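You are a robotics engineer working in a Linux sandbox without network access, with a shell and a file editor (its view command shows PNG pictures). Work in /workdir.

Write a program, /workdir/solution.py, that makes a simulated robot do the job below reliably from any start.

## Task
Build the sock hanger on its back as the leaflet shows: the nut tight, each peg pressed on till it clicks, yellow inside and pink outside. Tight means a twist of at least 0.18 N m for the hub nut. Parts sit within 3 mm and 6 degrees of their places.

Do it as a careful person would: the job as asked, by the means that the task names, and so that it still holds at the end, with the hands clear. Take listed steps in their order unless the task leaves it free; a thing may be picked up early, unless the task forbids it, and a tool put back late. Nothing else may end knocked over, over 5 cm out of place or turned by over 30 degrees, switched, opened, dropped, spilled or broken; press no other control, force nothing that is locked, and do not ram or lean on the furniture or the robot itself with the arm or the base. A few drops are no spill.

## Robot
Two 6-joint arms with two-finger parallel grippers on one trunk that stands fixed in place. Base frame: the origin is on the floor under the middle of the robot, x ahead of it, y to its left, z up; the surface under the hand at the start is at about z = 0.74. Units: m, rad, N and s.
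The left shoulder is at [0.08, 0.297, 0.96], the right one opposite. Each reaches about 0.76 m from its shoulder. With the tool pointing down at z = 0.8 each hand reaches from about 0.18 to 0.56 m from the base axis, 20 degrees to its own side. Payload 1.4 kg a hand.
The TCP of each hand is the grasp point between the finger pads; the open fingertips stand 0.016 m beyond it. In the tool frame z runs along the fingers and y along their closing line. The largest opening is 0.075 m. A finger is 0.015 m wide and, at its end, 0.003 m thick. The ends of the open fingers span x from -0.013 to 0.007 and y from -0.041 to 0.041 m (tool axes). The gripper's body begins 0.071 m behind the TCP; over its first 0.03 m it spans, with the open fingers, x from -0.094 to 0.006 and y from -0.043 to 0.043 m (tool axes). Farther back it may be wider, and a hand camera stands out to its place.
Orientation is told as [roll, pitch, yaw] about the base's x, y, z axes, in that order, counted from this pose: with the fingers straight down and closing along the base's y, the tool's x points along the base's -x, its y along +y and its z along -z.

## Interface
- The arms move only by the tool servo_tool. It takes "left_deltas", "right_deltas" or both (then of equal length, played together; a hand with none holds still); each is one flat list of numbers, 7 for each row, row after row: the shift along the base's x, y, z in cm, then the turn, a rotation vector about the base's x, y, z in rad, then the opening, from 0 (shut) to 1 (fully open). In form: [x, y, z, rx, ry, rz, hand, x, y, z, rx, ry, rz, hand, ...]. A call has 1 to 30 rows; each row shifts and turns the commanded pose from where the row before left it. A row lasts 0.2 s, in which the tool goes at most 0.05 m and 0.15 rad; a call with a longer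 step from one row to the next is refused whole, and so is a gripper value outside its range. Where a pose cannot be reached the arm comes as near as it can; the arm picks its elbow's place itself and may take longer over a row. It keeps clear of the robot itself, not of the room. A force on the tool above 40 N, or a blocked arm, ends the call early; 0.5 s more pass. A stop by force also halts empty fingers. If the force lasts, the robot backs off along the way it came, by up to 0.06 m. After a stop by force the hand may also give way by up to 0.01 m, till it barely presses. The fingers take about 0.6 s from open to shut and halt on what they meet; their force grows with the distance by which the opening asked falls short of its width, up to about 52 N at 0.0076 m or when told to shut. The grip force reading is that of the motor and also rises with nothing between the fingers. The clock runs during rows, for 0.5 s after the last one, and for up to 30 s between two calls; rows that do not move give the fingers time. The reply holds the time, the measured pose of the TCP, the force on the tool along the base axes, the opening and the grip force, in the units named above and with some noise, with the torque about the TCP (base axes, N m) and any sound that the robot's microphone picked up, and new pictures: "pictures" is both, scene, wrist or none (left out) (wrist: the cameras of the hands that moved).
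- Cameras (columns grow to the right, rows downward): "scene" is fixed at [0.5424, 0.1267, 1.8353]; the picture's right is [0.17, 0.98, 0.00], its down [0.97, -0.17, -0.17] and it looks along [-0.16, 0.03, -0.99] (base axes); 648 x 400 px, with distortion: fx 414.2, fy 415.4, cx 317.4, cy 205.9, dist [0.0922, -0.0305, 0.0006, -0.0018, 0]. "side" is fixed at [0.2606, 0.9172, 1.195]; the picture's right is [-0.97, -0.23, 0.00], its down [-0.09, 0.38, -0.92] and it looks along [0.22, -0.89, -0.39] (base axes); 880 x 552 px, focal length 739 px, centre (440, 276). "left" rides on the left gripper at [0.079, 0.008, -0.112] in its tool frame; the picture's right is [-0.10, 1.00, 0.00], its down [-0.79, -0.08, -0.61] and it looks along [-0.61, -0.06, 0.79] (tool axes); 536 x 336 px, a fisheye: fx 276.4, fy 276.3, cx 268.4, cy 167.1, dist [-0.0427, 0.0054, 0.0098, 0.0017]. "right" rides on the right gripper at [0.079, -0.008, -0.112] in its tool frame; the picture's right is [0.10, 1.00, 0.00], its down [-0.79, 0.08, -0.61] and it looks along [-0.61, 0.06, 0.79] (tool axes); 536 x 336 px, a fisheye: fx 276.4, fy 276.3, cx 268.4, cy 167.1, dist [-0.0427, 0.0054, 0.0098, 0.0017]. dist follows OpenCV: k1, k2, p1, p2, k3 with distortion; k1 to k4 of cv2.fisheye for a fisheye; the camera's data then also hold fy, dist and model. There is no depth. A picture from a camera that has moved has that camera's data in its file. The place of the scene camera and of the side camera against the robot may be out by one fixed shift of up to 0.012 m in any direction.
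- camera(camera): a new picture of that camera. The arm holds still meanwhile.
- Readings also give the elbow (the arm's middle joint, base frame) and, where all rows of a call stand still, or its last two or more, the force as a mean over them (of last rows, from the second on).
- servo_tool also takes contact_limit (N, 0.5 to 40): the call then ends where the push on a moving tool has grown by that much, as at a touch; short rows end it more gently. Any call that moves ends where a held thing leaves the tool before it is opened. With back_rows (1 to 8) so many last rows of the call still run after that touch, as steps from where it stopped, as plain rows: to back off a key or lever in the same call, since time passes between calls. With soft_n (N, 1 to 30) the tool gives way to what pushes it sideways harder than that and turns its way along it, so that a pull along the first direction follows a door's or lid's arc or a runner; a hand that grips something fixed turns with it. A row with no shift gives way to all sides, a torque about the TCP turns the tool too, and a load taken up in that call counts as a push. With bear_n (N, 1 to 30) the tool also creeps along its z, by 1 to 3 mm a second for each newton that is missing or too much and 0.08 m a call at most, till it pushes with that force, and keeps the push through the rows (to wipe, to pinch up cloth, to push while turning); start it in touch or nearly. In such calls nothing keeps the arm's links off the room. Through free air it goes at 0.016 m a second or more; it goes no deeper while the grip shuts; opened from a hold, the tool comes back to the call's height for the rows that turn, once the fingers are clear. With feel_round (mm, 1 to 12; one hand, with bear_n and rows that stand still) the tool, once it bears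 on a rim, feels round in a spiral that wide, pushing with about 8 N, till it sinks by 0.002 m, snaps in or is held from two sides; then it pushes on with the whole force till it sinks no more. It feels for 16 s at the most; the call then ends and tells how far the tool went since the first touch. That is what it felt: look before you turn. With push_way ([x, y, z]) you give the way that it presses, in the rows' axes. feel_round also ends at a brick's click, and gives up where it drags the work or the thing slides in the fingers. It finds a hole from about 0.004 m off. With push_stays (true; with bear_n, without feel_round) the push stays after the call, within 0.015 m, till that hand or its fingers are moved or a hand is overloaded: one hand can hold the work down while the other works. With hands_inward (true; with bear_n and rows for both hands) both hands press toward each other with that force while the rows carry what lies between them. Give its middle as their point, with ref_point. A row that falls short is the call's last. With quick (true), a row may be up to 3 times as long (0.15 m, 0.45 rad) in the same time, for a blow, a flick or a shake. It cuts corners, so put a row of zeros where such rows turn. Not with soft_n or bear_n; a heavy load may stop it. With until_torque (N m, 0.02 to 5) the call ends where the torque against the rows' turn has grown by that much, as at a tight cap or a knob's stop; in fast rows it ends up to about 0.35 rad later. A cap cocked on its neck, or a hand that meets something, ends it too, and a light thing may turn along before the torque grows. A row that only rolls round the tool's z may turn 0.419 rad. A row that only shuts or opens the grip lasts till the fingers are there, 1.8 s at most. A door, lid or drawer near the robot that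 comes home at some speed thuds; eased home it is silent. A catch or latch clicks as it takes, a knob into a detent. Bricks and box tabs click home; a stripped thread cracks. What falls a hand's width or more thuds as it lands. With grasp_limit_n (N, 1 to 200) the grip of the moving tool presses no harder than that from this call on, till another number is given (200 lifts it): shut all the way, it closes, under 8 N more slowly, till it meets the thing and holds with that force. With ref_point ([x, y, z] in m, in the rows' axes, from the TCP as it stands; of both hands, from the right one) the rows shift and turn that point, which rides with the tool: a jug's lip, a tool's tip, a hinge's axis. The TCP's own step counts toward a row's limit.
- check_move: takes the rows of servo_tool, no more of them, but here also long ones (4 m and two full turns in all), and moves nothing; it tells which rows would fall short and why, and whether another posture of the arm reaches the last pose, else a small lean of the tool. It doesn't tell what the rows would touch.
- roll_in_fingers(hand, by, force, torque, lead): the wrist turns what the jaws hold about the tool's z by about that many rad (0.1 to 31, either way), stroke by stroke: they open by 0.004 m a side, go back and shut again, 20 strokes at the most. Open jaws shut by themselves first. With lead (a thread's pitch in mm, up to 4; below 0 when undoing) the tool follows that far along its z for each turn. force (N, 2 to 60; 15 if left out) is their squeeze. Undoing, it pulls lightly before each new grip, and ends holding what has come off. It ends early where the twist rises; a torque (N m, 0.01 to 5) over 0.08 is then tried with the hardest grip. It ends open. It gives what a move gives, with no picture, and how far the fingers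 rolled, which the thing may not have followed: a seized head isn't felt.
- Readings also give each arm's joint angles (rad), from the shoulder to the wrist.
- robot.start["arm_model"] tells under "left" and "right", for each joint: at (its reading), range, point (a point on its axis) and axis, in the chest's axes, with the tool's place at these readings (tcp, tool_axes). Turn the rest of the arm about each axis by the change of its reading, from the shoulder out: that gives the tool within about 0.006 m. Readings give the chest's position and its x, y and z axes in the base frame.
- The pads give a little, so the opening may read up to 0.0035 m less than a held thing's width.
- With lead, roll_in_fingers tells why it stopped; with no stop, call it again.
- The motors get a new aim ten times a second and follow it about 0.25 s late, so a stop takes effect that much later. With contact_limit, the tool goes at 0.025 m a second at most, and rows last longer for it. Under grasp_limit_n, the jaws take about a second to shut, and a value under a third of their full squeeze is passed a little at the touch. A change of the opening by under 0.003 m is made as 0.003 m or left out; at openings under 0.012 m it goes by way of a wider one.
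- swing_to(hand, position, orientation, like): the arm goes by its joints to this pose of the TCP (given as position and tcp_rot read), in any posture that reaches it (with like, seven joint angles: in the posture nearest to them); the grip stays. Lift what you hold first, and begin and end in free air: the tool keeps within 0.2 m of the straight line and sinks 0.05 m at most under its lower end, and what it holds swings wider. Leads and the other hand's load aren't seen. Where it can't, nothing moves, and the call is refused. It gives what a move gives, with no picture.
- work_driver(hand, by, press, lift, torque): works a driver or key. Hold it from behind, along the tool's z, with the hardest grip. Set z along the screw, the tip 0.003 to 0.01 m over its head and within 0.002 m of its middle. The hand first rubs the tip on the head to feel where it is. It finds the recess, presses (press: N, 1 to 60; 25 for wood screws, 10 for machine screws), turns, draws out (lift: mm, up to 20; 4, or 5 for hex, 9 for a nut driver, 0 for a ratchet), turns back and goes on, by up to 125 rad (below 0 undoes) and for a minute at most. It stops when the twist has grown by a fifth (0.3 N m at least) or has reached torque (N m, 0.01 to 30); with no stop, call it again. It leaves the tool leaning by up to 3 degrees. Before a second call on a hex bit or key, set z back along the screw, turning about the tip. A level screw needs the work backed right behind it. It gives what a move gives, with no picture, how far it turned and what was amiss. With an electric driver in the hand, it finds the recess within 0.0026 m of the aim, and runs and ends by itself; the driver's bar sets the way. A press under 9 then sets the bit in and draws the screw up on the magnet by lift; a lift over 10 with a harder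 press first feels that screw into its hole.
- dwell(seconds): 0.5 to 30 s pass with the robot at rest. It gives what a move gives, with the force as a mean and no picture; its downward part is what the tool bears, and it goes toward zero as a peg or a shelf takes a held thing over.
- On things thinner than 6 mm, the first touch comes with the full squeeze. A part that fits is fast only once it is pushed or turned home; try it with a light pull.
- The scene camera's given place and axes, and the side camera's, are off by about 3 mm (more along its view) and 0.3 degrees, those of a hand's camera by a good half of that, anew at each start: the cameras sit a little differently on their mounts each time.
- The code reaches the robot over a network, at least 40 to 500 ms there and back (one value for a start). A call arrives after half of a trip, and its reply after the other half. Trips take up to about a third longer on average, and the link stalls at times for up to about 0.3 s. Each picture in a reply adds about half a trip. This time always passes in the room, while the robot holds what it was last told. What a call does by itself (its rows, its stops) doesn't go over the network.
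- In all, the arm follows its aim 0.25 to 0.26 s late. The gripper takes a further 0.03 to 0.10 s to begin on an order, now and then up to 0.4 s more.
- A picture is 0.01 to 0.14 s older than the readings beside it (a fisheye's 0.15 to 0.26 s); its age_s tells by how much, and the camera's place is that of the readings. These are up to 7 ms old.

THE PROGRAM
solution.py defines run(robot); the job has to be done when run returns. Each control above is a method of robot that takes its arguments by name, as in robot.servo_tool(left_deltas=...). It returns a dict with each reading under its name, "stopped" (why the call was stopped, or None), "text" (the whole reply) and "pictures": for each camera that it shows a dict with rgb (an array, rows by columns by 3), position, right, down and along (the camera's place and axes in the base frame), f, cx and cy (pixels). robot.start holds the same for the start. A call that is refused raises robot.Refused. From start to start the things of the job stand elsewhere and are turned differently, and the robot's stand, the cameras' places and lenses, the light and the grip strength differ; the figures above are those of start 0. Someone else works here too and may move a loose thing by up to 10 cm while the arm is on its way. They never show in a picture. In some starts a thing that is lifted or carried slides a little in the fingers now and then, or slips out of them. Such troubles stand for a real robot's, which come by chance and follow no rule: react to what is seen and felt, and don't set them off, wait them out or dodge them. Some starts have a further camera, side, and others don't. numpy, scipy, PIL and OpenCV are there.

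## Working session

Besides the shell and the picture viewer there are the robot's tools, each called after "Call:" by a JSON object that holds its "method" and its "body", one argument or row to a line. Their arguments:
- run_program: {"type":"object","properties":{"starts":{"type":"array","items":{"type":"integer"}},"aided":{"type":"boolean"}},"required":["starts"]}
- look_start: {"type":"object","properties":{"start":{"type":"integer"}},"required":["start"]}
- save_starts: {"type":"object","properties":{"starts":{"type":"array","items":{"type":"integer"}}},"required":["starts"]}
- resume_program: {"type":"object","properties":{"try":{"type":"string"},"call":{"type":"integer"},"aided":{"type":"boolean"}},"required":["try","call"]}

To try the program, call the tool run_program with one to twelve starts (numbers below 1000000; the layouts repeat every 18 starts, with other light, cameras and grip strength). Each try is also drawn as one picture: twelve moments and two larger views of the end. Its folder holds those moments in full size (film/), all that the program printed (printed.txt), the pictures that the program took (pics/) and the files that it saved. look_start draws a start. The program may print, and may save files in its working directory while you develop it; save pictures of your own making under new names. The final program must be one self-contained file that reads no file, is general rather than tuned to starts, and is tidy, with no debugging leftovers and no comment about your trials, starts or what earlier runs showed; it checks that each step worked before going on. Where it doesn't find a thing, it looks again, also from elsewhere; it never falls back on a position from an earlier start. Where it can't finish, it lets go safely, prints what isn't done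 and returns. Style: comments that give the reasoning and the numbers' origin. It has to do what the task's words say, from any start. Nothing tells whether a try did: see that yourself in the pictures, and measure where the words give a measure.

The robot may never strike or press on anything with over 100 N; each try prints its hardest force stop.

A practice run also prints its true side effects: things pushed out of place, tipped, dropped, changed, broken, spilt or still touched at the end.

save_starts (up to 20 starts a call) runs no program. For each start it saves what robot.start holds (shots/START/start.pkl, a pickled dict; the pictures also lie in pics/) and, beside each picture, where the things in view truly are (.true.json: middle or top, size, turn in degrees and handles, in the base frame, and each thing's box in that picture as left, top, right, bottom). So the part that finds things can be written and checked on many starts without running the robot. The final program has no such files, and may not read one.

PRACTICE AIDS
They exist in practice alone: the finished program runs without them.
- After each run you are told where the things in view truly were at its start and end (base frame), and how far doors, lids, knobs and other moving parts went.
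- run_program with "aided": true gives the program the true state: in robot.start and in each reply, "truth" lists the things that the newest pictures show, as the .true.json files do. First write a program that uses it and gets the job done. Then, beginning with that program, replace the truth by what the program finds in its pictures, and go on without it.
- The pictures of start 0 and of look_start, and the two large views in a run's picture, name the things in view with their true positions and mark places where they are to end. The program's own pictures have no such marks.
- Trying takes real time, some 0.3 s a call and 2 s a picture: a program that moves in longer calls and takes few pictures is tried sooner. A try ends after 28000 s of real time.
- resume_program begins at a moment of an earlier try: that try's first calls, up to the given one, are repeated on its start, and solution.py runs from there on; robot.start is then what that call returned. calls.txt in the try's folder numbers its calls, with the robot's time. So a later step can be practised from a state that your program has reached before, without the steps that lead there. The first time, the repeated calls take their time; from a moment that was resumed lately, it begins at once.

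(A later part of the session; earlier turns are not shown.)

```bash
cd /workdir; cat src/e_world.py
```

```text
# ------------------------------------------------------------------- finding and following parts

KIT = {('hub', 'teal'): 1, ('arm', 'white'): 4, ('hook', 'teal'): 1, ('disc', 'white'): 1,
       ('nut', 'red'): 1, ('peg', 'yellow'): 4, ('peg', 'pink'): 4}

# The ways in which a part can lie, the right way up first, each with the headings that look
# different. A peg tapers by 5 degrees, which is how it lies on a narrow side.
ALL_ROUND = np.arange(0, 360, 10) * DEG
UPRIGHT, OVER = np.eye(4), turn(X, np.pi)
ON_EDGE, ON_FACE = turn(Y, 95 * DEG), turn(Y, 90 * DEG) @ turn(Z, 90 * DEG)
RESTS = dict(
    hub=[(UPRIGHT, ALL_ROUND)],
    arm=[(turn(X, a * DEG), ALL_ROUND) for a in (0, 90, -90)],
    hook=[(UPRIGHT, ALL_ROUND), (OVER, ALL_ROUND)],
    disc=[(UPRIGHT, [0]), (OVER, [0])],
    nut=[(UPRIGHT, [0]), (OVER, [0]), (turn(X, 90 * DEG), ALL_ROUND[::2])],
    peg=[(UPRIGHT, ALL_ROUND[:18:2]), (ON_EDGE, ALL_ROUND), (ON_FACE, ALL_ROUND)])

# What the gripper hides from its own camera, with a margin for the camera's seat.
FINGERS = {side: Solid(finger_pieces(side, 0, 1.5), spacing=50) for side in (1, -1)}
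PALM = Solid([block(-94, 10, 66, -100, -60)], spacing=50)
# A held peg's top is in the gripper's shade, whose edge is easily taken for the peg's.
SHADE = Solid([block(-8.3, 8.3, 6.4, 42, 68)], spacing=50)


def top_points(kind, count=40):
    """Some points on a part that show from above even in the finished hanger."""
    skin = SOLIDS[kind].skin(3)
    radius = np.linalg.norm(skin[:, :2], axis=1)
    hidden = SOLIDS[kind].holds(skin + 1.5 * MM * Z) | ~SOLIDS[kind].holds(skin - MM * Z)
    skin = skin[~hidden & (radius > dict(hub=38, arm=20, hook=20, disc=15).get(kind, -1) * MM)]
    return skin[np.random.default_rng(0).permutation(len(skin))[:count]]


TOPS = {kind: top_points(kind, 4 if kind in ('peg', 'nut') else 40) for kind, _ in KIT}


def tilt(T):
    return np.arccos(np.clip(T[..., 2, 2], -1, 1))


def rest_of(kind, T):
    """The way of lying that is nearest to this pose."""
    return max((rest for rest, _ in RESTS[kind]), key=lambda rest: T[2, :3] @ rest[2, :3])


def distance_to(mask):
    return cv2.distanceTransform(np.uint8(~mask), cv2.DIST_L2, 5)


def difference(solid, A, B):
    """How far the solid's shape at one pose stands off that at the other."""
    a, b = carry(A, solid.corners), carry(B, solid.points)
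    return np.linalg.norm(a[:, None] - b, axis=2).min(1).max()


class World:
    """The mat, the parts and the hands, kept up to date from the pictures."""
    MAT_ERROR = spread(2, 0.4)  # the cloth's edge is soft
    FARTHEST = 0.42             # from farther away a 6 mm hole is less than 4 pixels wide

    def __init__(self, robot):
        self.robot, self.state = robot, Filter()
        self.hands = [Hand(robot, name, self.state) for name in ('left', 'right')]
        self.mat = Part(self.state, 'mat', 'blue')
        # One spare of each sort, so that a false sighting in the first survey doesn't keep a real
        # part from being entered. The hub can't be mistaken.
        self.parts = [Part(self.state, *sort) for sort, count in KIT.items()
                      for _ in range(count + (sort[0] != 'hub'))]
        self.hub, self.last_seen, self.surveyed = self.parts[0], {}, False
        self.pins = np.zeros((0, 3))                # the pegs' holders, which stay on the mat
        self.bare = np.zeros(GRID.shape[:2], bool)  # where a picture has shown table or mat

    def known(self):
        return [part for part in self.parts if part.T is not None]

    def hanger(self):
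        """The hub and all that is on it."""
        return [part for part in self.known()
                if part is self.hub or isinstance(part.carrier, Part)]

    def jolt(self, shift, angle):
        """The hanger may have slid and turned on the mat, and its arms swung in their slots."""
        self.hub.loosen(spread([shift, shift, 0], [0, 0, angle]))
        for part in self.hanger():
            if part.kind in ('arm', 'hook'):
                part.loosen(spread(0, [0, 0, min(angle, 2.5)]), part.T[:3, 3])

    def missing(self):
        """The sorts of which too few are known."""
        known = [part.sort for part in self.known()]
        return [sort for sort, count in KIT.items() if known.count(sort) < count]

    def forget(self, part):
        """It isn't where it was thought to be."""
        self.last_seen[part.sort] = part.middle()
        part.T = part.carrier = part.seat = None
        part.strayed = self.surveyed

    def drop(self, part):
        """It has left the fingers. A hanger is too large to get far; a single part may roll."""
        if part is self.hub and len(self.hanger()) > 1:
            part.give_to(None)
            self.lay(part, 6, 6)
        else:
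            self.forget(part)

    def off_mat(self, points):
        """How far the points lie outside the mat's edge; below zero on it."""
        return (np.abs(carry(inverse(self.mat.T), points)[..., :2]) - MAT_HALF).max(-1)

    def ground(self, points):
        return np.where(self.off_mat(points) < 0, MAT_TOP, TABLE_TOP)

    def set_down(self, solid, T):
        """The pose moved up or down till it stands on the mat or the table."""
        corners = carry(T, solid.corners)
        return raised(T, (self.ground(corners) - corners[..., 2]).max(-1))

    def may_lean(self, part, T):
        """Whether it may be propped on the mat's edge or, having strayed, on anything else."""
        points = carry(T, part.solid.points)
        if part.strayed:
            props = np.vstack([self.pins] + [carry(other.where(), other.solid.points) for other
                                             in self.known() if other is not part and not other.holder()])
            if cKDTree(props[:, :2]).query(points[:, :2])[0].min() < 5 * MM:
                return True
        return (self.off_mat(points).min() < 4 * MM
                and self.off_mat(carry(T, part.solid.middle)) > -8 * MM)

    def doubt(self, part, T, shift, angle):
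        """Covariance of a part at rest."""
        if self.may_lean(part, T):
            lean = min(12, 0.35 / part.solid.radius)  # the 7 mm step tips small parts most
            return spread([shift, shift, 3], [lean, lean, angle])
        if part.kind == 'peg' and tilt(T) < 0.5:  # it has some play on its holder pin
            return spread([shift, shift, 0.1], [0.5, 0.5, 2 * angle])
        return spread([shift, shift, 0.1], [0.1, 0.1, angle])

    def lay(self, part, shift, angle):
        """Enters a loose part as having come to rest about where it is."""
        T = part.T
        if not self.may_lean(part, T):
            rest = rest_of(part.kind, T)
            level = rot(rotvec((T @ inverse(rest))[:3, :3]) * Z)
            T = pose(part.middle(), level) @ rest @ pose(-part.solid.middle)
        part.put(self.set_down(part.solid, T), self.doubt(part, T, shift, angle))

    def find_mat(self, view):
        """Takes the largest blue patch for the mat."""
        _, labels, stats, _ = cv2.connectedComponentsWithStats(
            np.uint8(view.colours['blue'] > 0.5))
        if len(stats) < 2:
            return False
        pixels = np.argwhere(labels == 1 + stats[1:, cv2.CC_STAT_AREA].argmax())[:, ::-1]
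        centre, size, angle = cv2.minAreaRect(np.float32(view.at_height(pixels, MAT_TOP)[:, :2]))
        missing = np.abs(2 * MAT_HALF - np.sort(size)) / 2 / MM  # part of it may be out of view
        if missing.max() > 100:
            return False
        angle = wrap(2 * (angle + 90 * (size[0] > size[1])) * DEG) / 2
        self.mat.put(pose([*centre, MAT_TOP]) @ turn(Z, angle),
                     spread([*(missing + 4), 0], [0, 0, 0.5]))
        return True

    def note_bare_ground(self, view):
        pixels = view.project(GRID)
        bare = view.shows(pixels) & (look_up(view.colours['ground'], pixels) > 0.7)
        # The leaflet's drawings have specks of the same colours.
        self.bare |= cv2.morphologyEx(np.uint8(bare), cv2.MORPH_OPEN, np.ones((9, 9))) > 0

    def on_table(self):
        """The cells with some bare ground near them."""
        return cv2.blur(np.float32(self.bare), (31, 31)) > 0.6

    def align(self, view, hand):
        """Sets a hand's camera right on the mat's outline, which can't be mistaken.

        Returns False if the outline is elsewhere, as when the arm has not yet come to rest.
        """
        view.T, before = hand.camera(view), self.state.P
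        for _ in range(2):  # the second time from close by, where the model is linear
            self.state.P = before
            fit = self._fit(view, hand, self.mat)
            if fit.support > 0.3:
                self._learn(view, hand, self.mat, fit)
        return fit.seen < 0.25 or fit.support > 0.2

    def see(self, view, hand):
        """Takes in an aligned picture from a hand's camera. Returns the known parts' fits to it."""
        self._regain(view, hand)
        fits = self._follow(view, hand)
        self._discover(view, hand, fits)
        self.note_bare_ground(view)
        return fits

    @staticmethod
    def _gripper(hand):
        return [(solid, hand.T @ pose([0, side * hand.width / 2, 0]))
                for side, solid in FINGERS.items()] + [(PALM, hand.T)]

    def blockers(self, view, hand, T, part):
        """The solids that may hide some of a part at that pose."""
        found = self._gripper(hand)
        if part.kind == 'peg' and part.carrier is hand:
            found.append((SHADE, T))
        sight = carry(T, part.solid.middle) - view.T[:3, 3]
        for other in self.known():
            aside = np.linalg.norm(np.cross(other.middle() - view.T[:3, 3], unit(sight)))
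            if other is not part and aside < other.solid.radius + part.solid.radius:
                found.append((other.solid, other.where()))
        return found

    def _relative(self, view, hand, part):
        at = part.middle()
        return part.jacobian(at) - hand.jacobian(at, view)

    def _model_error(self, view, part):
        """No single picture is believed more closely than to half a pixel."""
        if part is self.mat:
            return self.MAT_ERROR
        sight, axes = part.middle() - view.T[:3, 3], twist_axes(part.where()[:3, :3])
        blur = 0.5 * np.linalg.norm(sight) / view.f[0]
        error = axes @ np.diag(np.r_[blur, blur, blur, blur / part.solid.levers] ** 2) @ axes.T
        if part.holder():  # off the ground only its size tells how far away it is
            error[:3, :3] += np.outer(sight, sight) * (blur / part.solid.levers.min()) ** 2
        return error

    def _fit(self, view, hand, part):
        T, covariance = part.where(), self.state.covariance(self._relative(view, hand, part))
        return Fit(view, part.solid, part.colour, T, covariance + self._model_error(view, part),
                   self.blockers(view, hand, T, part))

    def _learn(self, view, hand, part, fit):
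        error = self._model_error(view, part) * max(1, 0.7 / max(fit.support, 0.1)) ** 4
        # Neighbouring edge points err alike, so only about every sixth tells something new.
        soften = np.linalg.inv(6 * np.eye(6) + fit.information @ error)
        self.state.correct(self._relative(view, hand, part),
                           soften @ fit.information, soften @ fit.pull)
        view.T = hand.camera(view)

    def _regain(self, view, hand):
        """Finds the hanger by its colours if it has slid or turned too far for the edge fits."""
        parts, hub = self.hanger(), self.hub
        if len(parts) < 2 or hub.carrier or view.distance(hub.middle()) > self.FARTHEST:
            return
        points = [carry(inverse(hub.T) @ part.where(), TOPS[part.kind]) for part in parts]
        hidden = np.zeros(view.size[::-1], np.uint8)
        for solid, T in self._gripper(hand) + [(part.solid, part.where()) for part in self.known()
                                               if part.carrier is hand]:
            view.silhouette(solid, T, hidden)
        shown = view.shows(view.pixels) & (hidden == 0)
        # White that has no ground near it is the leaflet.
        near_ground = distance_to(view.colours['ground'] > 0.5) < 0.02 * view.f[0] / view.distance(hub.middle())
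        maps = {colour: cv2.GaussianBlur(
            shown * (near_ground * view.colours[colour] - view.colours['ground']), (0, 0), 2)
            for colour in {part.colour for part in parts}}

        def scores(T):
            return sum(look_up(maps[part.colour], view.project(carry(T, own))).sum(-1)
                       for part, own in zip(parts, points))

        in_view = look_up(np.float32(shown), view.project(carry(hub.T, np.vstack(points))))
        if in_view.mean() < 0.35 or scores(hub.T) > 0.5 * in_view.sum():
            return
        best = hub.T
        for trials in scattered(5, 800, 3) * np.reshape([25, 25, 10, 4, 1.5], (5, 1, 1)):  # mm, degrees
            T = best @ pose(trials * [MM, MM, 0]) @ turn(Z, trials[:, 2] * DEG)
            best = T[scores(T).argmax()]
        if scores(best) > scores(hub.T) + 0.2 * in_view.sum():
            before = hub.T, self.state.P.copy()
            hub.T = best
            self.lay(hub, 0, 0)
            self.jolt(2.5, 2.5)
            fits = [fit for fit in (self._fit(view, hand, part) for part in parts) if fit.seen > 0.4]
            if sum(fit.good for fit in fits) <= len(fits) / 2:  # the edges have to bear it out
                hub.T, self.state.P = before

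    def _follow(self, view, hand):
        """Fits the known parts, the best seen first."""
        fits = {}

        def merit(part):
            shown = view.shows(view.project(carry(part.where(), TOPS[part.kind]))).mean()
            return shown ** 3 * min(part.solid.radius, 0.04) / view.distance(part.middle()) ** 2

        for part in sorted(self.known(), key=merit, reverse=True):
            distance = view.distance(part.middle())
            if distance > self.FARTHEST:
                continue
            fit = self._fit(view, hand, part)
            if part.carrier is hand:
                fit = self._allow_for_slide(view, hand, part, fit)
            loose = part.carrier is None and not any(other.carrier is part for other in self.parts)
            if loose and fit.seen > 0.7:
                # Look-alike poses are weighed anew when the view is better or the fit is poor.
                if fit.seen / distance > 1.1 * part.clearest or not fit.good:
                    fit = self._review(view, hand, part, fit)
            fits[part] = fit
            if fit.good:
                self._learn(view, hand, part, fit)
            elif fit.seen > 0.6 and fit.support < 0.25 and loose:
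                self.forget(part)
        return fits

    def _allow_for_slide(self, view, hand, part, fit):
        """Takes a held part to have slid between the pads if that fits the picture better."""
        before = self.state.P.copy()
        down = np.r_[hand.T[2, :3] * [1, 0, 1], 0, 0, 0] * 4 * MM  # its weight draws it this way
        part.loosen(spread([1.5, 0.1, 1.5], [0.2, 6, 0.2]) + np.outer(down, down), np.zeros(3))
        slid = self._fit(view, hand, part)
        if slid.score > max(fit.score, 0) * 1.1 + 6 and slid.twist[2] < 1.5 * MM:  # not upward
            return slid
        self.state.P = before
        return fit

    def _review(self, view, hand, part, fit):
        blob = (view.silhouette(part.solid, fit.T) > 0) & (view.colours[part.colour] > 0.5)
        found = blob.sum() > 30 and self._identify(
            view, hand, [part], blob, self._explained(view, hand, part))
        if found and found[1].score > fit.score + 3:
            if difference(part.solid, found[1].T, fit.T) > 2.5 * MM:
                return self._adopt(view, hand, *found)
        if fit.good:
            part.clearest = fit.seen / view.distance(part.middle())
        return fit

    def _explained(self, view, hand, but=None):
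        """The pixels that show the gripper, a known part or nothing."""
        mask = np.zeros(view.size[::-1], np.uint8)
        for solid, T in self._gripper(hand):
            view.silhouette(solid, T, mask)
        for part in self.known():
            if part is not but:
                view.silhouette(part.solid, part.where(), mask)
        return (distance_to(mask > 0) < 2.5) | ~view.shows(view.pixels)

    def _discover(self, view, hand, fits):
        """Looks for the parts that are not known, blob by blob, the largest first."""
        def wanted():
            return {part.sort: part for part in self.parts[::-1] if part.T is None
                    and (part.sort in self.missing() or not self.surveyed)}.values()

        if not wanted():
            return
        distance = view.distance(view.at_height(view.pixels, MAT_TOP))
        near = (distance < self.FARTHEST) & (view.T[2, 3] - MAT_TOP > 0.5 * distance)
        scale = distance / view.f[0]
        while missing := wanted():
            hidden = self._explained(view, hand)
            # No part is wider than 9 cm; what covers more is the leaflet, the basket or the floor.
            bulky = distance_to((view.colours['ground'] > 0.5) | hidden) * scale > 0.055
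            usable = near & ~hidden & (distance_to(bulky) * scale > 0.055)
            blobs = [(colour, blob) for colour in sorted({part.colour for part in missing})
                     for blob in view.blobs(colour, usable) if (scale[blob] ** 2).sum() > 120e-6]
            for colour, blob in sorted(blobs, key=lambda entry: -entry[1].sum()):
                parts = [part for part in missing if part.colour == colour]
                found = self._identify(view, hand, parts, blob, hidden)
                if found:
                    fits[found[0]] = self._adopt(view, hand, *found)
                    self._learn(view, hand, found[0], fits[found[0]])
                    break
                near &= ~blob
            else:
                return

    def _shapes(self, part, spot):
        """The ways in which the part may lie there, about its middle."""
        shapes = [turn(Z, headings) @ rest for rest, headings in RESTS[part.kind]]
        if part.kind == 'nut' and abs(self.off_mat(spot)) < 0.02:  # it may lean on the mat's edge
            inside = carry(inverse(self.mat.T), spot)[:2]
            k = np.argmax(np.abs(inside) - MAT_HALF)
            edge = np.cross(Z, self.mat.T[:3, k] * np.sign(inside[k]))
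            shapes.append(turn(edge, np.array([20, 40]) * DEG))
        return np.vstack(shapes) @ pose(-part.solid.middle)

    def _guesses(self, view, part, blob, hidden):
        """Poses of a part on a blob of its colour, each with how well the outlines agree."""
        solid, centre = part.solid, np.argwhere(blob).mean(0)[::-1]
        spot = view.at_height(centre, MAT_TOP + 8 * MM)
        reach = int(1.3 * solid.radius / view.distance(spot) * view.f[0]) + 6
        x, y, w, h = cv2.boundingRect(np.uint8(blob))
        evidence = np.pad((2 * view.colours[part.colour] - 1) * ~hidden, reach)
        evidence = evidence[y:y + h + 2 * reach, x:x + w + 2 * reach]
        for shape in self._shapes(part, spot):
            z = carry(self.set_down(solid, pose(spot) @ shape), solid.middle)[2]
            inside = view.silhouette(solid, pose(view.at_height(centre, z)) @ shape,
                                     np.zeros((2 * reach + 1,) * 2, np.uint8), centre - reach)
            around = cv2.dilate(inside, np.ones((9, 9))) - cv2.dilate(inside, np.ones((3, 3)))
            template = np.float32(inside / inside.sum() - around / max(1, around.sum())) / 2
            _, best, _, shift = cv2.minMaxLoc(cv2.matchTemplate(evidence, template, cv2.TM_CCORR))
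            T = pose(view.at_height(np.add(shift, (x, y)), z)) @ shape
            yield best, part, self.set_down(solid, T)

    def _identify(self, view, hand, parts, blob, hidden):
        """Which of these parts the blob is, and how it lies: (part, fit) or None."""
        guesses = [guess for part in parts for guess in self._guesses(view, part, blob, hidden)]
        least = max(0.4, max(guess[0] for guess in guesses) - 0.12)
        found = []
        for score, part, T in guesses:
            if score > least:
                doubt = self.doubt(part, T, 3, 5) + spread(1, 0.4)
                if part.kind == 'arm':  # the template says little about where it is lengthwise
                    doubt[:3, :3] += np.outer(T[:3, 0], T[:3, 0]) * 0.012 ** 2
                fit = Fit(view, part.solid, part.colour, T, doubt, self.blockers(view, hand, T, part))
                if fit.support > 0.47 and fit.seen > 0.7:
                    # A part has mat or table round it; the basket's rim and the leaflet don't.
                    around = fit.edges.across(np.array([6.]), fit.edges.outline)
                    ground, unseen = (look_up(np.float32(image), around) > 0.4
                                      for image in (view.colours['ground'], hidden))
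                    taken = hidden[view.silhouette(part.solid, fit.T) > 0].mean()
                    if ground.mean() > 0.55 and (ground | unseen).mean() > 0.72 and taken < 0.4:
                        found.append((part, fit))
        return max(found, key=lambda entry: entry[1].score, default=None)

    def _adopt(self, view, hand, part, fit):
        part.T = fit.T
        self.lay(part, 4, 5)
        part.clearest = fit.seen / view.distance(part.middle())
        return self._fit(view, hand, part)
```

```bash
cd /workdir; cat src/f_plan.py src/g_skills.py
```

```text
# ---------------------------------------------------------------------------------- planning

HOVER = 0.05  # a part is taken and put from straight above, through this height
DETOUR = 6    # from this cost on, a part is first laid down elsewhere and gripped anew
SKINS = {kind: SOLIDS[kind].skin(1.5) for kind, _ in KIT}
SPARSE_SKINS = {kind: SOLIDS[kind].skin(5) for kind, _ in KIT}

# The gripper's body with 6 mm to spare, the wrist behind it, and the camera on its stalk.
BODY_POINTS = Solid([block(-100, 8, 45, -101, -60), cylinder(38, -200, -101, 12, -44),
                     block(0, 62, 15, -140, -105), block(62, 108, 28, -145, -100)]).skin(12)
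FINGER_POINTS = Solid(finger_pieces(1, 0), spacing=4).points


def gripper_points(opening):
    finger = FINGER_POINTS + Y * opening / 2
    return np.vstack([finger, finger * [1, -1, 1], BODY_POINTS])


# What the fingers pass through as they open.
FINGER_SWEEP = np.vstack([(FINGER_POINTS + Y * opening / 2) * [1, side, 1]
                          for opening in (0.025, 0.05, Hand.FULL_OPENING) for side in (1, -1)])


class Grips:
    """The tool's poses, in a part's frame, that hold it well; each with its width and a cost."""
    LEANS = np.arange(-0.9, 0.91, 0.15)  # about the closing line, so the pads stay on the faces
    ROOM = 14 * MM                       # the fingers come down this much wider than the part

    def __init__(self, *families, fit=(-0.5, 0.5)):
        rows = []
        for frame, x, z, headings, width, cost in families:
            for lean in self.LEANS:
                # The fingertip is 14 mm wide; its lower corner is to reach down to z.
                tip = pose([0, 0, (z + 7 * abs(np.sin(lean))) * MM], rot(lean * Y) @ DOWN)
                rows += [(frame @ pose(x * MM * X) @ T @ tip @ pose(-16 * MM * Z), width * MM, cost)
                         for T in turn(Z, np.array(headings) * DEG)]
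        self.T, self.width, self.cost = map(np.array, zip(*rows))
        # The wrist is soft: a tool that leans by 30 degrees skates off what it presses down on.
        # Such grips serve to fetch a part, but not to mount it.
        leans = np.arctan2(self.T[:, 2, 0], -self.T[:, 2, 2])
        self.unfit = np.where((fit[0] < leans) & (leans < fit[1]), 0, np.inf)


# Bars are held near the hole, which then hardly moves if they turn in the fingers, and best with
# the hole toward the camera, which then looks steeply down on hole and pin.
ACROSS, ANY_WAY = (0, 180), range(0, 360, 20)
GRIPS = dict(
    hub=Grips((UPRIGHT, 0, 6, ANY_WAY, 16, 0), fit=(-1, 1)),
    arm=Grips(*[(UPRIGHT, x, 3, [way], 12.7, cost + way / 360) for way in ACROSS
                for x, cost in ((34, 0), (50, 0.5), (90, 2))],
              *[(pose(BAR_TOP / 2 * MM * Z) @ turn(X, a * DEG), 50, -1, ACROSS, BAR_TOP, 0)
                for a in (90, -90)]),
    hook=Grips(*[(UPRIGHT, 29.5, 6, [way], 12.7, way / 360) for way in ACROSS],
               *[(on_bow(a), 0, 1.5, ACROSS, 12, DETOUR) for a in (-90, -45, 0, 45)]),
    disc=Grips((UPRIGHT, 0, 4.5, ANY_WAY, 29.4, 0)),
    nut=Grips((UPRIGHT, 0, 3, ANY_WAY, 25.6, 0)),
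    # A peg's foot shows well below the fingers only if the tool leans toward the camera's side.
    # A fallen peg is taken aslant, so that the tool leans the other way once the peg stands.
    peg=Grips((UPRIGHT, 0, 38, ACROSS, 10.8, 0), (UPRIGHT, 0, 38, (90, 270), 14.3, 0),
              *[(pose(z * MM * Z) @ inverse(rest), 0, -4, ACROSS, width, abs(z - 38) / 20)
                for z, tapered in ((22, 18), (38, 15), (52, 13))
                for rest, width in ((ON_EDGE, 10.8), (ON_FACE, tapered))], fit=(-0.35, -0.1)))

# Where the fingers close round an arm to swing it on its pin: the farther out, the more exactly.
FAR_GRIPS = Grips((UPRIGHT, 112, 4, ACROSS, 12.7, 0), (UPRIGHT, 85, 4, ACROSS, 12.7, 0.5))

# The turns about its own upright axis that leave a part the same.
SPINS = {kind: turn(Z, np.arange(n) * 2 * np.pi / n)
         for kind, n in dict(hub=1, arm=1, hook=1, disc=18, nut=18, peg=2).items()}


def cells(points):
    k = np.rint((points[..., :2] - GRID[0, 0, :2]) / CELL).astype(int)
    return np.clip(k[..., 0], 0, GRID.shape[0] - 1), np.clip(k[..., 1], 0, GRID.shape[1] - 1)


def widened(heights, margin):
    size = 2 * int(margin / CELL) + 1
    return cv2.dilate(heights, cv2.getStructuringElement(cv2.MORPH_ELLIPSE, (size, size)))


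def reach_cost(hand, T, rise=HOVER):
    """Low where the arm has room in all joints, there and above, and the tool is about upright."""
    room = np.minimum(hand.solve(T)[1], hand.solve(raised(T, rise))[1])
    return np.where(room > 0.02, 0.1 / (np.abs(room) + 0.05) + 2 * (1 + T[..., 2, 2]), np.inf)


class Relief:
    """How high things stand, as the world is now: the ground, bulky things and the parts."""

    def __init__(self, world, but=None):
        self.world = world
        self.ground = np.float32(world.ground(GRID))
        parts = np.zeros_like(self.ground)
        parts[cells(world.pins)] = MAT_TOP + 0.01
        for part in world.known():
            if part is not but and not part.holder():
                points = carry(part.where(), SKINS[part.kind])
                np.maximum.at(parts, cells(points), np.float32(points[:, 2]))
        # Beyond the mat's middle, what is neither bare nor small is the leaflet's easel, which
        # rises at 55 degrees, or the basket, whose rim is 8 cm up.
        covered = ~world.bare & (world.off_mat(GRID) > 0) & (GRID[..., 0] > world.mat.T[0, 3])
        covered &= distance_to(parts > 0) * CELL > 0.012
        depth = distance_to(distance_to(distance_to(~covered) * CELL > 0.04) * CELL > 0.04) * CELL
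        bulky = np.where(depth > 0, TABLE_TOP + np.clip(0.03 + 1.6 * depth, 0.08, 0.33), 0)
        # The beam that the arms stand on, with the 3 cm that the robot keeps off it by itself.
        beam = 0.865 * (GRID[..., 0] < 0.175) * (np.abs(GRID[..., 1]) < 0.47)
        self.things = np.float32(np.max([parts, bulky, beam], 0))
        self.tight, self.wide = (np.maximum(self.ground, widened(self.things, margin))
                                 for margin in (4 * MM, 14 * MM))

    def grip_costs(self, hand, grips, poses):
        """For each pose of a part and each grip, the cost of having the hand there."""
        T = poses[..., None, :, :] @ grips.T
        costs = reach_cost(hand, T)
        for width in np.unique(grips.width):
            some = np.isfinite(costs) & (grips.width == width)
            points = gripper_points(width + Grips.ROOM)
            costs[some] += np.concatenate([self._crowding(carry(chunk, points)) for chunk
                                           in np.array_split(T[some], 1 + some.sum() // 300)])
        return costs

    def pick_costs(self, hand, part):
        grips = GRIPS[part.kind]
        return self.grip_costs(hand, grips, part.where()) + grips.cost + part.spoilt[hand]

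    def mount_costs(self, hand, kind, target):
        """For each grip, the cost of mounting such a part there, turned as suits best."""
        return self.grip_costs(hand, GRIPS[kind], target @ SPINS[kind]).min(0) + GRIPS[kind].unfit

    def _crowding(self, points):
        at, z = cells(points), points[..., 2]
        near = (z < np.where(self.wide[at] > MAT_TOP + MM, self.wide[at] + 0.008, 0)).any(-1)
        return np.where((z < self.tight[at] - MM).any(-1), np.inf, 0.7 * near)

    def clear(self, T, points, margin):
        points = carry(T, points)
        return (points[..., 2] > self.wide[cells(points)] + margin).all(-1)

    def route(self, hand, T, points):
        """A path of the joints to a pose: straight up as far as need be, across, and down."""
        def line(a, b):
            return np.linspace(a, b, int(np.abs(b - a).max() / 0.012) + 2)

        for vias in ([], [hand.home]):
            for level in np.arange(0.78, 1.05, 0.02):
                up, down = (hand.solve(raised(end, np.linspace(0, max(0, level - end[2, 3]), 30)))[0]
                            for end in (hand.T, T))
                corners = [up[-1], *vias, down[-1]]
                across = np.vstack([line(a, b) for a, b in zip(corners, corners[1:])])
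                if self.clear(hand.tool_at(across[::2]), points, 0.015).all():
                    return [up, across, down[::-1]]
        raise Mishap('there is no free way for the hand')

    def free_spots(self, kind, keep_off, count, rest=UPRIGHT):
        """Places where a part can lie flat, on the mat or the table, with room for the fingers."""
        x, y, angle = np.random.default_rng(1).uniform(-1, 1, (3, 12000))
        centres = self.world.mat.T[:3, 3] + np.c_[0.2 * x - 0.06, 0.4 * y, 0 * x]
        T = pose(centres) @ turn(Z, np.pi * angle) @ rest @ pose(-SOLIDS[kind].middle)
        points = carry(T, SPARSE_SKINS[kind][::7])
        off = self.world.off_mat(points)
        taken = (self.things > 0) | (widened(self.things, 0.012) > MAT_TOP + 0.05)
        taken[cells(keep_off)] = True
        free = distance_to(taken | ~(self.world.bare | (np.abs(self.world.off_mat(GRID)) < 0.012))) * CELL
        level = (off.max(1) < -6 * MM) | (off.min(1) > 8 * MM)
        T = T[level & (free[cells(points)].min(1) > 0.02)][:count]
        return self.world.set_down(SOLIDS[kind], T)


class Plan:
    """The cheapest hand, grip and target for moving a part in one go."""

    def __init__(self, relief, part, targets, target_costs=0, grip_costs=0):
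        self.part, self.origin, self.cost, grips = part, part.where(), np.inf, GRIPS[part.kind]
        for hand in relief.world.hands:
            pick = relief.pick_costs(hand, part) + grip_costs
            if np.isfinite(pick).any() and len(targets):
                costs = pick + relief.grip_costs(hand, grips, targets)
                costs += np.reshape(target_costs, (-1, 1))
                if costs.min() < self.cost:
                    self.index, self.number = np.unravel_index(costs.argmin(), costs.shape)
                    self.cost, self.hand, self.target = costs.min(), hand, targets[self.index]
                    self.grip, self.width = grips.T[self.number], grips.width[self.number]

    def spoil(self):
        """Makes this grip, and those within about 20 degrees of it, dearer from now on."""
        alike = np.linalg.norm(GRIPS[self.part.kind].T - self.grip, axis=(1, 2)) < 0.5
        self.part.spoilt[self.hand] += 0.7 * alike


# -------------------------------------------------------------------- looking, taking and putting

class Worker:
    """What the hands can do with any part."""
    CLOSE_LOOK = 0.21  # from here the longest part just fits in above the fingers

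    def __init__(self, robot):
        self.robot, self.world = robot, World(robot)
        self.hands, self.active, self.plan = self.world.hands, None, None

    def held(self, hand):
        return next((part for part in self.world.known() if part.carrier is hand), None)

    def bulk(self, hand):
        """Points all over a gripper and what it carries, in the tool's frame."""
        return np.vstack([gripper_points(max(hand.opening, hand.width))] + [
            carry(inverse(hand.T) @ part.where(), SPARSE_SKINS[part.kind])
            for part in self.world.known() if part.holder() is hand])

    def move(self, hand, steps, rest=0, **options):
        """Plays rows that should meet nothing unforeseen."""
        reply = hand.play(steps, rest, **options)
        self.check_grip(hand)
        if reply['stopped']:
            raise Mishap(f'the {hand.name} arm was stopped: {reply["stopped"]}')
        return reply

    def check_grip(self, hand):
        part = self.held(hand)
        if part and hand.width < 7 * MM:  # the thinnest grip reads 10 mm
            self.world.drop(part)
            raise Mishap(f'the {part} slipped out')

    def settle(self, hand, T, within=2 * MM, at=np.zeros(3), pace=0.008, tries=5):
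        """Goes straight to a pose, then corrects till that point of the tool is near enough.

        The joints stick and then jump by about 1 mm, so full corrections would overshoot.
        """
        for _ in range(tries):
            miss = carry(T, at) - carry(hand.T, at)
            if (np.linalg.norm(miss / within) < 1
                    and np.linalg.norm(rotvec(T[:3, :3] @ hand.T[:3, :3].T)) < DEG):
                return
            self.move(hand, hand.steps_to(T, pace) * (1 if np.linalg.norm(miss) > 2.5 * MM else 0.6))
            # On the way down through free air the force reads 3 N at most.
            if miss[2] < 0 and hand.force[2] > 9 and not self.held(hand):
                raise Mishap('the fingers have come down on something')
        if np.linalg.norm((carry(T, at) - carry(hand.T, at)) / (within + 4 * MM)) > 1:
            raise Mishap(f'the {hand.name} arm falls short')

    def go(self, hand, T):
        """Goes through free air to a pose, with the other arm out of the way."""
        if self.active not in (None, hand):
            self.park()
        self.active = hand
        self.move(hand, hand.steps_along(*Relief(self.world).route(hand, T, self.bulk(hand))))

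    def park(self):
        if self.active:
            self.go(self.active, self.active.parked)
        self.active = None

    def above(self, T, least):
        """The pose raised by at least that much, and till the fingers can open without touching."""
        T = raised(T, least + np.arange(0, 0.08, 0.005))
        return T[Relief(self.world).clear(T, FINGER_SWEEP, 0.008).argmax()]

    def set_fingers(self, hand, opening):
        hand.opening = opening
        self.move(hand, [], rest=1)

    def open_wide(self, hand):
        """Takes the fingers out of the picture's middle, having first risen clear of the pegs."""
        if hand.opening < Hand.FULL_OPENING:
            self.settle(hand, self.above(hand.T, 0), 4 * MM)
            self.set_fingers(hand, Hand.FULL_OPENING)

    def look(self, hand):
        for _ in range(3):
            view = View(self.move(hand, [], rest=1, pictures='wrist')['pictures'][hand.name])
            if self.world.align(view, hand):
                break
        return self.world.see(view, hand)

    def look_at(self, spot, distance, hands=None, yaw=0):
        """Looks at a spot from about that far, if a free hand can get there."""
        # 17 degrees off the tool's axis is the middle of what the fingers leave of the picture.
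        ahead = Hand.CAMERA + distance * (rot(-17 * DEG * Y) @ Z)
        yaws, leans = np.meshgrid(np.arange(-1.2, 1.21, 0.2), np.arange(-0.15, 0.7, 0.1))
        T = (pose(spot) @ turn(Z, yaws.ravel()) @ turn(-Y, leans.ravel()) @ pose(R=DOWN)
             @ pose(-ahead))
        relief, points = Relief(self.world), gripper_points(Hand.FULL_OPENING)
        wish = np.where(relief.clear(T, points, 0.015), 0.5 * np.abs(yaws.ravel() - yaw), np.inf)
        options = [(reach_cost(hand, T, 0) + wish + 0.3 * (hand is not self.active), hand)
                   for hand in hands or self.hands if not self.held(hand)]
        costs, hand = min(options, key=lambda option: option[0].min())
        if np.isfinite(costs.min()):
            self.open_wide(hand)
            self.go(hand, T[costs.argmin()])
            return self.look(hand)
        return {}

    def survey(self):
        """Finds the mat from overhead, then lets each hand look over its half of it.

        Seeing the same things from several sides also shows each arm's errors.
        """
        for hand in self.hands:  # they start well above the table
            path = np.linspace(hand.q, hand.solve(hand.parked)[0], 150)
            self.move(hand, hand.steps_along(path))
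        for _ in range(3):
            view = View(self.robot.camera(camera='scene')['pictures']['scene'])
            if self.world.find_mat(view):
                break
        else:
            raise Mishap('the mat is not to be seen')
        self.world.note_bare_ground(view)
        for hand in self.hands:
            for x, y, yaw in ((-0.08, 0.3, 0.2), (0.1, 0.33, 0.3), (0.1, 0.1, -0.55), (-0.11, 0.1, 0)):
                self.look_at(self.world.mat.T[:3, 3] + [x, y * hand.side, 0], 0.31, [hand],
                             yaw * hand.side)
        self.world.surveyed = True

    def find_missing(self):
        """Looks all over the table, first where they were last seen, till all parts are known."""
        world = self.world
        for yaw in (0, 0.7, -0.7):
            spots = [world.mat.T[:3, 3] + [x, y, 0] for x in (-0.18, -0.06, 0.06, 0.18)
                     for y in np.arange(-0.4, 0.41, 0.16)]
            spots += [np.r_[spot[:2], MAT_TOP] for spot in world.last_seen.values()]
            while spots and world.missing():
                # Most promising is what has shown neither bare ground nor a known thing.
                strange = ~world.bare & (Relief(world).wide < MAT_TOP + MM) & world.on_table()
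                promise = np.array([strange[np.linalg.norm(GRID - spot, axis=2) < 0.1].mean()
                                    for spot in spots])
                if world.missing()[0] in world.last_seen:
                    promise -= np.linalg.norm(spots - world.last_seen[world.missing()[0]], axis=1)
                self.look_at(spots.pop(promise.argmax()), 0.27, yaw=yaw)
        if world.missing():
            raise Mishap('not to be found: ' + ', '.join(f'{c} {k}' for k, c in world.missing()))

    def inspect(self, part):
        """Makes sure from close by how a part lies, each time from another side."""
        for _ in range(2):
            if part.T is not None and part.clearest < 0.8 / self.CLOSE_LOOK:
                self.look_at(part.middle(), self.CLOSE_LOOK, yaw=(0, 0.7, -0.7)[part.inspections % 3])
                part.inspections += 1

    def shut_on(self, hand, part, width):
        self.set_fingers(hand, 0)
        if abs(hand.width + MM - width) > 3 * MM:  # the pads give by about 1 mm
            part.clearest = 0
            raise Mishap(f'the fingers shut to {hand.width / MM:.0f} mm on the {part}')

    def take(self, plan):
        """Picks a part up, and with a mounted one the hanger.

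        Returns False, with nothing touched, if it turns out to lie otherwise.
        """
        self.plan, hand, part = plan, plan.hand, plan.part
        load = self.world.hub if part.carrier else part
        planned = part.where() @ plan.grip
        self.open_wide(hand)
        self.go(hand, self.above(planned, HOVER))
        load.loosen(self.world.doubt(load, load.T, 2, 2))  # so the close looks count the most
        for height in (0.018, 0):  # a look from each level, since the part may be moved meanwhile
            fit = self.look(hand).get(part)
            if part.T is None:
                return False
            T = part.where() @ plan.grip
            change = twist_between(planned, T, planned[:3, 3])
            if np.linalg.norm(change[:3]) > 0.012 or np.linalg.norm(change[3:]) > 15 * DEG:
                return False
            if height:
                if not fit.good:
                    part.clearest = 0
                    raise Mishap(f'the {part} is not clearly seen')
                self.set_fingers(hand, plan.width + Grips.ROOM)
            self.settle(hand, raised(T, height), 1.2 * MM)
        self.shut_on(hand, part, plan.width)
        # The fingers centre the part and turn its faces to theirs; the rest stays as it was seen.
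        gripped = inverse(part.where() @ plan.grip) @ load.where()
        load.give_to(hand)
        load.loosen(spread([0.5, 2, 0.5], [2, 1, 3]), np.zeros(3))
        load.tie(gripped, spread([10, 0.4, 10], [1, 20, 1]), np.zeros(3))
        self.settle(hand, raised(hand.T, 0.025), 6 * MM)
        return True

    def look_at_load(self, part):
        """Looks at a held part, which may have slid in the fingers, and at what is below it."""
        fits = self.look(part.carrier)
        if not fits[part].good:
            raise Mishap(f'the {part} is not clearly seen in the fingers')
        return fits

    def let_go(self, hand, height=0.04):
        """Opens just wide enough to clear the part, and draws up between the pads' planes."""
        hand.opening = min(hand.width + 12 * MM, Hand.FULL_OPENING)
        rise = hand.T[:3, 1] * hand.T[2, 1]  # where one finger is below the other, it is to stay put
        hand.play([np.r_[3 * MM * rise, 0, 0, 0]] * 2)
        self.move(hand, hand.steps_to(pose(height * unit(Z - rise)) @ hand.T, 0.015))

    def press(self, hand, force, rest):
        """Pushes straight down. The robot may end such a call by itself, which is no mishap."""
        reply = hand.play([], rest, bear_n=force, push_way=[0, 0, -1])
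        self.check_grip(hand)
        return reply

    def look_back(self, hand):
        """Looks at what the hand has just left."""
        self.open_wide(hand)
        return self.look(hand)

    def put_down(self, target):
        """Lays down what was last taken. It may have slid in the fingers, so the way is felt."""
        hand = self.plan.hand
        self.go(hand, raised(target, 0.035) @ self.plan.grip)
        self.press(hand, 3, 20)
        load = self.held(hand)
        load.give_to(None)
        load.strayed = False
        self.world.lay(load, 3, 4)
        self.let_go(hand)
        self.look_back(hand)
```

```bash
cd /workdir; sed -n 1,270p src/h_job.py
```

```text
# ----------------------------------------------------------------------------------- the job

# Where each kind of part ends up on the hub, and how far above that it begins to engage.
ON_HUB = dict(
    arm=turn(Z, np.array(ARM_SLOTS) * DEG) @ pose(PIN_CIRCLE * MM * X),
    hook=pose([PIN_CIRCLE * MM * X]),
    disc=pose([HEAD_TOP * MM * Z]),
    nut=pose([(HEAD_TOP + 13) * MM * Z]))
ON_ARM = {colour: pose(np.array([x, 0, BAR_TOP]) * MM) for colour, x in STUDS.items()}
ENTRY = dict(arm=10.2 * MM, hook=10.2 * MM, disc=21.9 * MM, nut=8.9 * MM, peg=7.9 * MM)

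# The room that the hanger takes up in the hub's frame, whichever way its hook points.
QUARTERS = turn(Z, np.arange(4) * np.pi / 2)
HANGER = np.vstack([SPARSE_SKINS['hub'], *carry(ON_HUB['arm'], SPARSE_SKINS['arm']),
                    *carry(QUARTERS @ ON_HUB['hook'], SPARSE_SKINS['hook'])])


class Mounting:
    """Bringing the hole of a held part onto its pin, bolt or stud."""
    GIVE = 0.15 * MM  # per newton: the arm bends by that much more than its joints tell
    TOUCH = 6         # N; well over the joints' friction, and too little to turn a part in the grip
    # A pin finds its hole from about 1 mm off. These are the aims of one try after another, in mm
    # along the line of sight, where a picture says the least, and across it.
    AIMS = [(0, 0)] * 3 + [(1.2, 0), (-1.2, 0), (0, 1.2), (0, -1.2), (2.2, 0), (-2.2, 0)]
    # Under a touch a peg sinks by 2 mm, a nut by 3.5 mm and the others all the way. From half of
    # that on, the pin is in the hole.
    SUNK = dict(peg=1 * MM, nut=1.8 * MM, arm=5 * MM, hook=5 * MM, disc=5 * MM)

    def __init__(self, job, part, carrier, seat):
        self.job, self.part, self.carrier, self.seat = job, part, carrier, seat
        self.hand, self.entry, self.clicked = part.carrier, ENTRY[part.kind], False

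    def tool(self, gap):
        """The tool's pose with the hole that far above the pin's top."""
        return raised(self.carrier.where() @ self.seat, self.entry + gap) @ inverse(self.part.T)

    def depth(self):
        """How far the hole is below the pin's top while the hand presses."""
        height = (inverse(self.carrier.where() @ self.seat) @ self.part.where())[2, 3]
        return self.entry - height - self.GIVE * max(0, self.hand.force[2])

    def sight(self):
        """The way from the camera to the hole, in the tool's axes."""
        return unit(self.part.T[:3, 3] - Hand.CAMERA)

    def approach(self):
        job, hand, above = self.job, self.hand, self.tool(0.035)
        # The fingers hide what is right below them, so the first look is from farther back.
        ahead = carry(inverse(above), self.carrier.where()[:3, 3])[0]
        back = pose(-unit(above[:3, 0] * [1, 1, 0]) * np.clip(0.01 - ahead, 0, 0.07)) @ above
        back = raised(back, np.arange(0, 0.12, 0.01))
        job.go(hand, back[Relief(job.world).clear(back, job.bulk(hand), 0.015).argmax()])
        job.look_at_load(self.part)
        job.go(hand, self.tool(0.035))
        self.look_closely()

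    def look_closely(self):
        self.job.settle(self.hand, self.tool(8 * MM), 2.5 * MM, self.part.T[:3, 3])
        fits = self.job.look_at_load(self.part)
        if not any(fits[part].support > 0.35 for part in self.job.world.hanger() if part in fits):
            raise Mishap('the hanger is not clearly seen')

    def touch(self, along, across):
        """Lowers the hole onto the pin, or that many mm off it. Returns how deep it gets."""
        ahead = unit(self.hand.T[:3, :3] @ self.sight() * [1, 1, 0])
        T = pose((along * ahead + across * np.cross(Z, ahead)) * MM) @ self.tool(3.5 * MM)
        self.job.settle(self.hand, T, np.array([0.6, 0.6, 2]) * MM, self.part.T[:3, 3], tries=8)
        self.press(self.TOUCH)
        return self.depth()

    def press(self, force, rest=10):
        self.job.world.jolt(1, 1)
        reply = self.job.press(self.hand, force, rest)
        self.clicked |= any(sound in reply.get('heard', '') for sound in ('snap', 'click'))

    def rest_on_pin(self):
        """Takes in that the part rests on the pin's top.

        A picture leaves open how far along the line of sight the hole is; the height settles that.
        """
        at, sight = self.part.where()[:3, 3], np.r_[self.sight(), 0, 0, 0]
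        self.part.loosen(np.outer(sight, sight) * max(1.5 * MM, abs(self.depth())) ** 2)
        G = (self.part.jacobian(at) - self.carrier.jacobian(at))[2:3]
        information = np.array([[(0.3 * MM) ** -2]])
        self.job.world.state.correct(G, information, information @ [self.depth()])

    def draw_back(self):
        """Lifts the part off and looks again, since each touch may shift the light hanger."""
        rise = max(0, self.depth()) + 8 * MM
        self.job.settle(self.hand, raised(self.hand.T, rise), 4 * MM, pace=0.005)
        self.look_closely()

    def click_on(self):
        """A peg takes about 15 N; from 27 N on it slides in the fingers."""
        for force in (19, 26):
            if not self.clicked:
                self.press(force, 12)
                self.part.loosen(spread([0.5, 0.1, 1.5], [0.2, 1, 0.2]), np.zeros(3))
        return self.clicked

    def engage(self):
        """Tries till the pin is in the hole, and a peg has clicked."""
        self.approach()
        # So slight a sinking can be told only after a touch beside the hole has given the height.
        kind = self.part.kind
        gauged = kind not in ('nut', 'peg')
        for k, (along, across) in enumerate(self.AIMS):
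            depth = self.touch(along, across if gauged else 4.5 * (-1) ** k)
            if self.clicked:
                return
            if gauged and depth > self.SUNK[kind]:
                if kind != 'peg' or (depth < 4.5 * MM and self.click_on()):
                    return
            elif -0.01 < depth < 4.5 * MM:  # else it has met something other than the pin's top
                self.rest_on_pin()
                gauged = True
            self.draw_back()
        raise Mishap(f'the {self.part} does not go on')


class Screwing:
    """Running the nut down its bolt and tightening it, half a turn at a stroke."""
    # The wrist's friction adds up to 0.1 N m to the reading, so twice the 0.18 N m is asked for.
    # The nut slips in the fingers at about 0.55 N m, before its thread is harmed.
    TORQUE = 0.37
    # Pressed on the mat with 20 N, the hub stands still, and the other hand needn't hold it.
    PUSH = dict(bear_n=20, push_way=[0, 0, -1])
    STEP = 20 * DEG     # between the headings of the nut's grips
    TRAVEL = 5.6 * MM   # from where the thread begins to the seat, at 1 mm a turn

    def __init__(self, job, nut):
        """Picks the hand and the grip from which the wrist can turn far and freely."""
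        self.job, self.nut, grips = job, nut, GRIPS['nut']
        relief, options = Relief(job.world, nut), []
        for hand in job.hands:
            costs = relief.grip_costs(hand, grips, self.centre()).reshape(len(grips.LEANS), -1)
            for steps in range(3, 11):
                worst = np.max([np.roll(costs, k, 1) for k in range(steps + 1)], 0)
                worst += 3 * np.abs(grips.LEANS[:, None]) + 25 / steps
                options.append((worst.min(), hand, grips.T[worst.argmin()], steps * self.STEP))
        cost, self.hand, self.grip, self.angle = min(options, key=lambda option: option[0])
        if not np.isfinite(cost):
            raise Mishap('no hand can turn the nut')

    def centre(self):
        return pose(self.nut.where()[:3, 3])

    def run_down(self):
        """Turns till two strokes running end on the twist, the second of them almost at once."""
        stopped = False
        for _ in range(int(60 / self.angle)):
            angle = self.stroke()
            if stopped and angle is not None and angle < 0.7:
                return
            stopped = angle is not None
        raise Mishap('the nut does not get tight')

    def ease(self):
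        """Undoes it by half a turn, which frees the parts below it."""
        for _ in range(int(np.ceil(3.3 / self.angle))):
            self.stroke(undo=True)

    def stroke(self, undo=False):
        """Grips, turns and lets go. Returns how far it got if the twist stopped it, else None."""
        job, hand, nut = self.job, self.hand, self.nut
        grip = turn(Z, -self.angle * undo) @ self.grip
        hand.opening = 0.055
        job.go(hand, raised(self.centre() @ grip, 0.018))
        if not job.look(hand)[nut].good:
            raise Mishap('the nut is not clearly seen')
        job.settle(hand, self.centre() @ grip, MM)
        job.shut_on(hand, nut, GRIPS['nut'].width[0])
        hand.play([], 4, **self.PUSH)
        before, angle = hand.T, -self.angle if undo else self.angle  # clockwise from above
        reply = hand.play(hand.steps_round(nut.middle(), -angle),
                          until_torque=1 if undo else self.TORQUE, **self.PUSH)
        angle = angle / 2 - wrap(heading(hand.T @ inverse(before)) + angle / 2)
        job.world.jolt(2, 2)
        nut.T[2, 3] = max(nut.T[2, 3] - angle / (2 * np.pi) * MM, nut.seat[2, 3])
        nut.loosen(spread([0, 0, 0.5], 0))
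        job.let_go(hand, height=0.01)
        return angle if 'torque' in (reply['stopped'] or '') else None


class Job(Worker):
    """The leaflet's steps."""
    PATIENCE = 20  # moves without one more part on the hanger; a mishap counts twice
    SEATED = spread([0.3, 0.3, 0.1], [0.1, 0.1, 1.5])
    # The arms have 3 degrees of play in their slots, and stay as the nut clamps them. At 2.7
    # degrees an arm's middle is 3 mm off. Turning the nut draws the hub a little ahead of them,
    # so they are set that much ahead.
    CROOKED, LEAD = 2.2 * DEG, -1.3 * DEG

    def __init__(self, robot):
        super().__init__(robot)
        self.hub, self.station = self.world.hub, None
        self.tight = False
        self.corrections = 0  # how often the nut was eased to set the arms straight

    def loose(self, kind=None, colour=None):
        return [part for part in self.world.known() if part.carrier is None
                and kind in (None, part.kind) and colour in (None, part.colour)]

    def mounted(self, kind):
        return [part for part in self.world.hanger() if part.kind == kind]

    def choose_station(self):
        """The place for the hub at which the hands best reach the nut and the studs.

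        The arms lie diagonally, so that the mat is under each stud when its peg is pressed on.
        """
        x, y = (a.ravel() for a in np.meshgrid((-0.018, 0, 0.018), np.arange(-0.12, 0.121, 0.02)))
        places = self.world.mat.T @ pose(np.c_[x, y, 0 * x])
        stations = places[:, None] @ QUARTERS

        def costs(part, targets):
            grips, targets = GRIPS[part.kind], targets[..., None, :, :] @ SPINS[part.kind]
            return np.min([(reach_cost(hand, part.where() @ grips.T) + grips.cost + grips.unfit
                            + reach_cost(hand, targets[..., None, :, :] @ grips.T)).min((-1, -2))
                           for hand in self.hands], 0)

        total, outline = np.zeros(len(places)), cKDTree(HANGER[:, :2])
        for k, T in enumerate(places):
            turning = T @ ON_HUB['nut'] @ SPINS['nut'] @ pose(0.02 * Z, DOWN)
            total[k] = 3 * min(13, *(np.sort(reach_cost(hand, turning))[3] for hand in self.hands))
            for colour, stud in ON_ARM.items():  # for a stud out of reach the hanger is turned
                table = np.array([costs(peg, T @ ON_HUB['arm'] @ stud)
                                  for peg in self.loose('peg', colour)]).clip(0, 2.5)
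                total[k] += 0.5 * table[linear_sum_assignment(table)].sum()
        for part in self.loose():
            points = carry(inverse(places) @ part.where(), SPARSE_SKINS[part.kind][::3])
            gap = outline.query(points[..., :2])[0].min(1)
            if part.kind == 'peg':  # it stays on its holder pin till its turn comes
                total += 50 * ramp(gap, 0.05, 0.015) ** 2
            elif part is not self.hub:
                total += 0.7 * (gap < 0.015)
        total = (total[:, None] + costs(self.hub, stations).clip(0, 5)
                 + costs(self.loose('hook')[0], stations @ ON_HUB['hook']).clip(0, 4))
        self.station = stations.reshape(-1, 4, 4)[total.argmin()]

    def kept_free(self):
        """Points all over the hanger's place, and over the hanger if it is elsewhere."""
        begun = len(self.world.hanger()) > 1
        return np.vstack([carry(self.station, HANGER), carry(self.hub.where(), HANGER) if begun else HANGER[:0]])

    def in_the_way(self, part, target):
        """The loose parts that lie where this one, or the fingers round it, are to go."""
        outline = cKDTree(carry(target, SPARSE_SKINS[part.kind])[:, :2])
        return [other for other in self.loose() if other not in (part, self.hub) and other.kind != 'peg'
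                and outline.query(carry(other.where(), SPARSE_SKINS[other.kind])[:, :2])[0].min() < 0.016]

    def move_aside(self, part, target=None):
        """Lays a part down outside the hanger's place; if a target is given, handy for that."""
        relief, grips = Relief(self.world, part), GRIPS[part.kind]
        spots = relief.free_spots(part.kind, self.kept_free(), 70)
        costs = 2 * np.linalg.norm(carry(spots, part.solid.middle) - part.middle(), axis=1)
        if target is not None:
            costs += np.min([(relief.grip_costs(hand, grips, spots) + grips.cost
                              + relief.mount_costs(hand, part.kind, target)).min(1)
                             for hand in self.hands], 0)
        if part.kind == 'arm' and tilt(part.T) > 1:
            # An arm on its side is held by top and bottom, and the gripper can't lie flat on the
            # table. So it is set on an edge, from which it drops upright if under 37 degrees.
            spots = spots @ turn(X, np.sign(part.T[2, 1]) * 30 * DEG)
            spots = raised(self.world.set_down(part.solid, spots), 6 * MM)
        plan = Plan(relief, part, spots, costs)
        if not np.isfinite(plan.cost) or (tilt(part.T) > 1 and self.world.may_lean(part, part.T)):
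            # That can't be done in one grip, so it is first laid flat where a second can do it.
```

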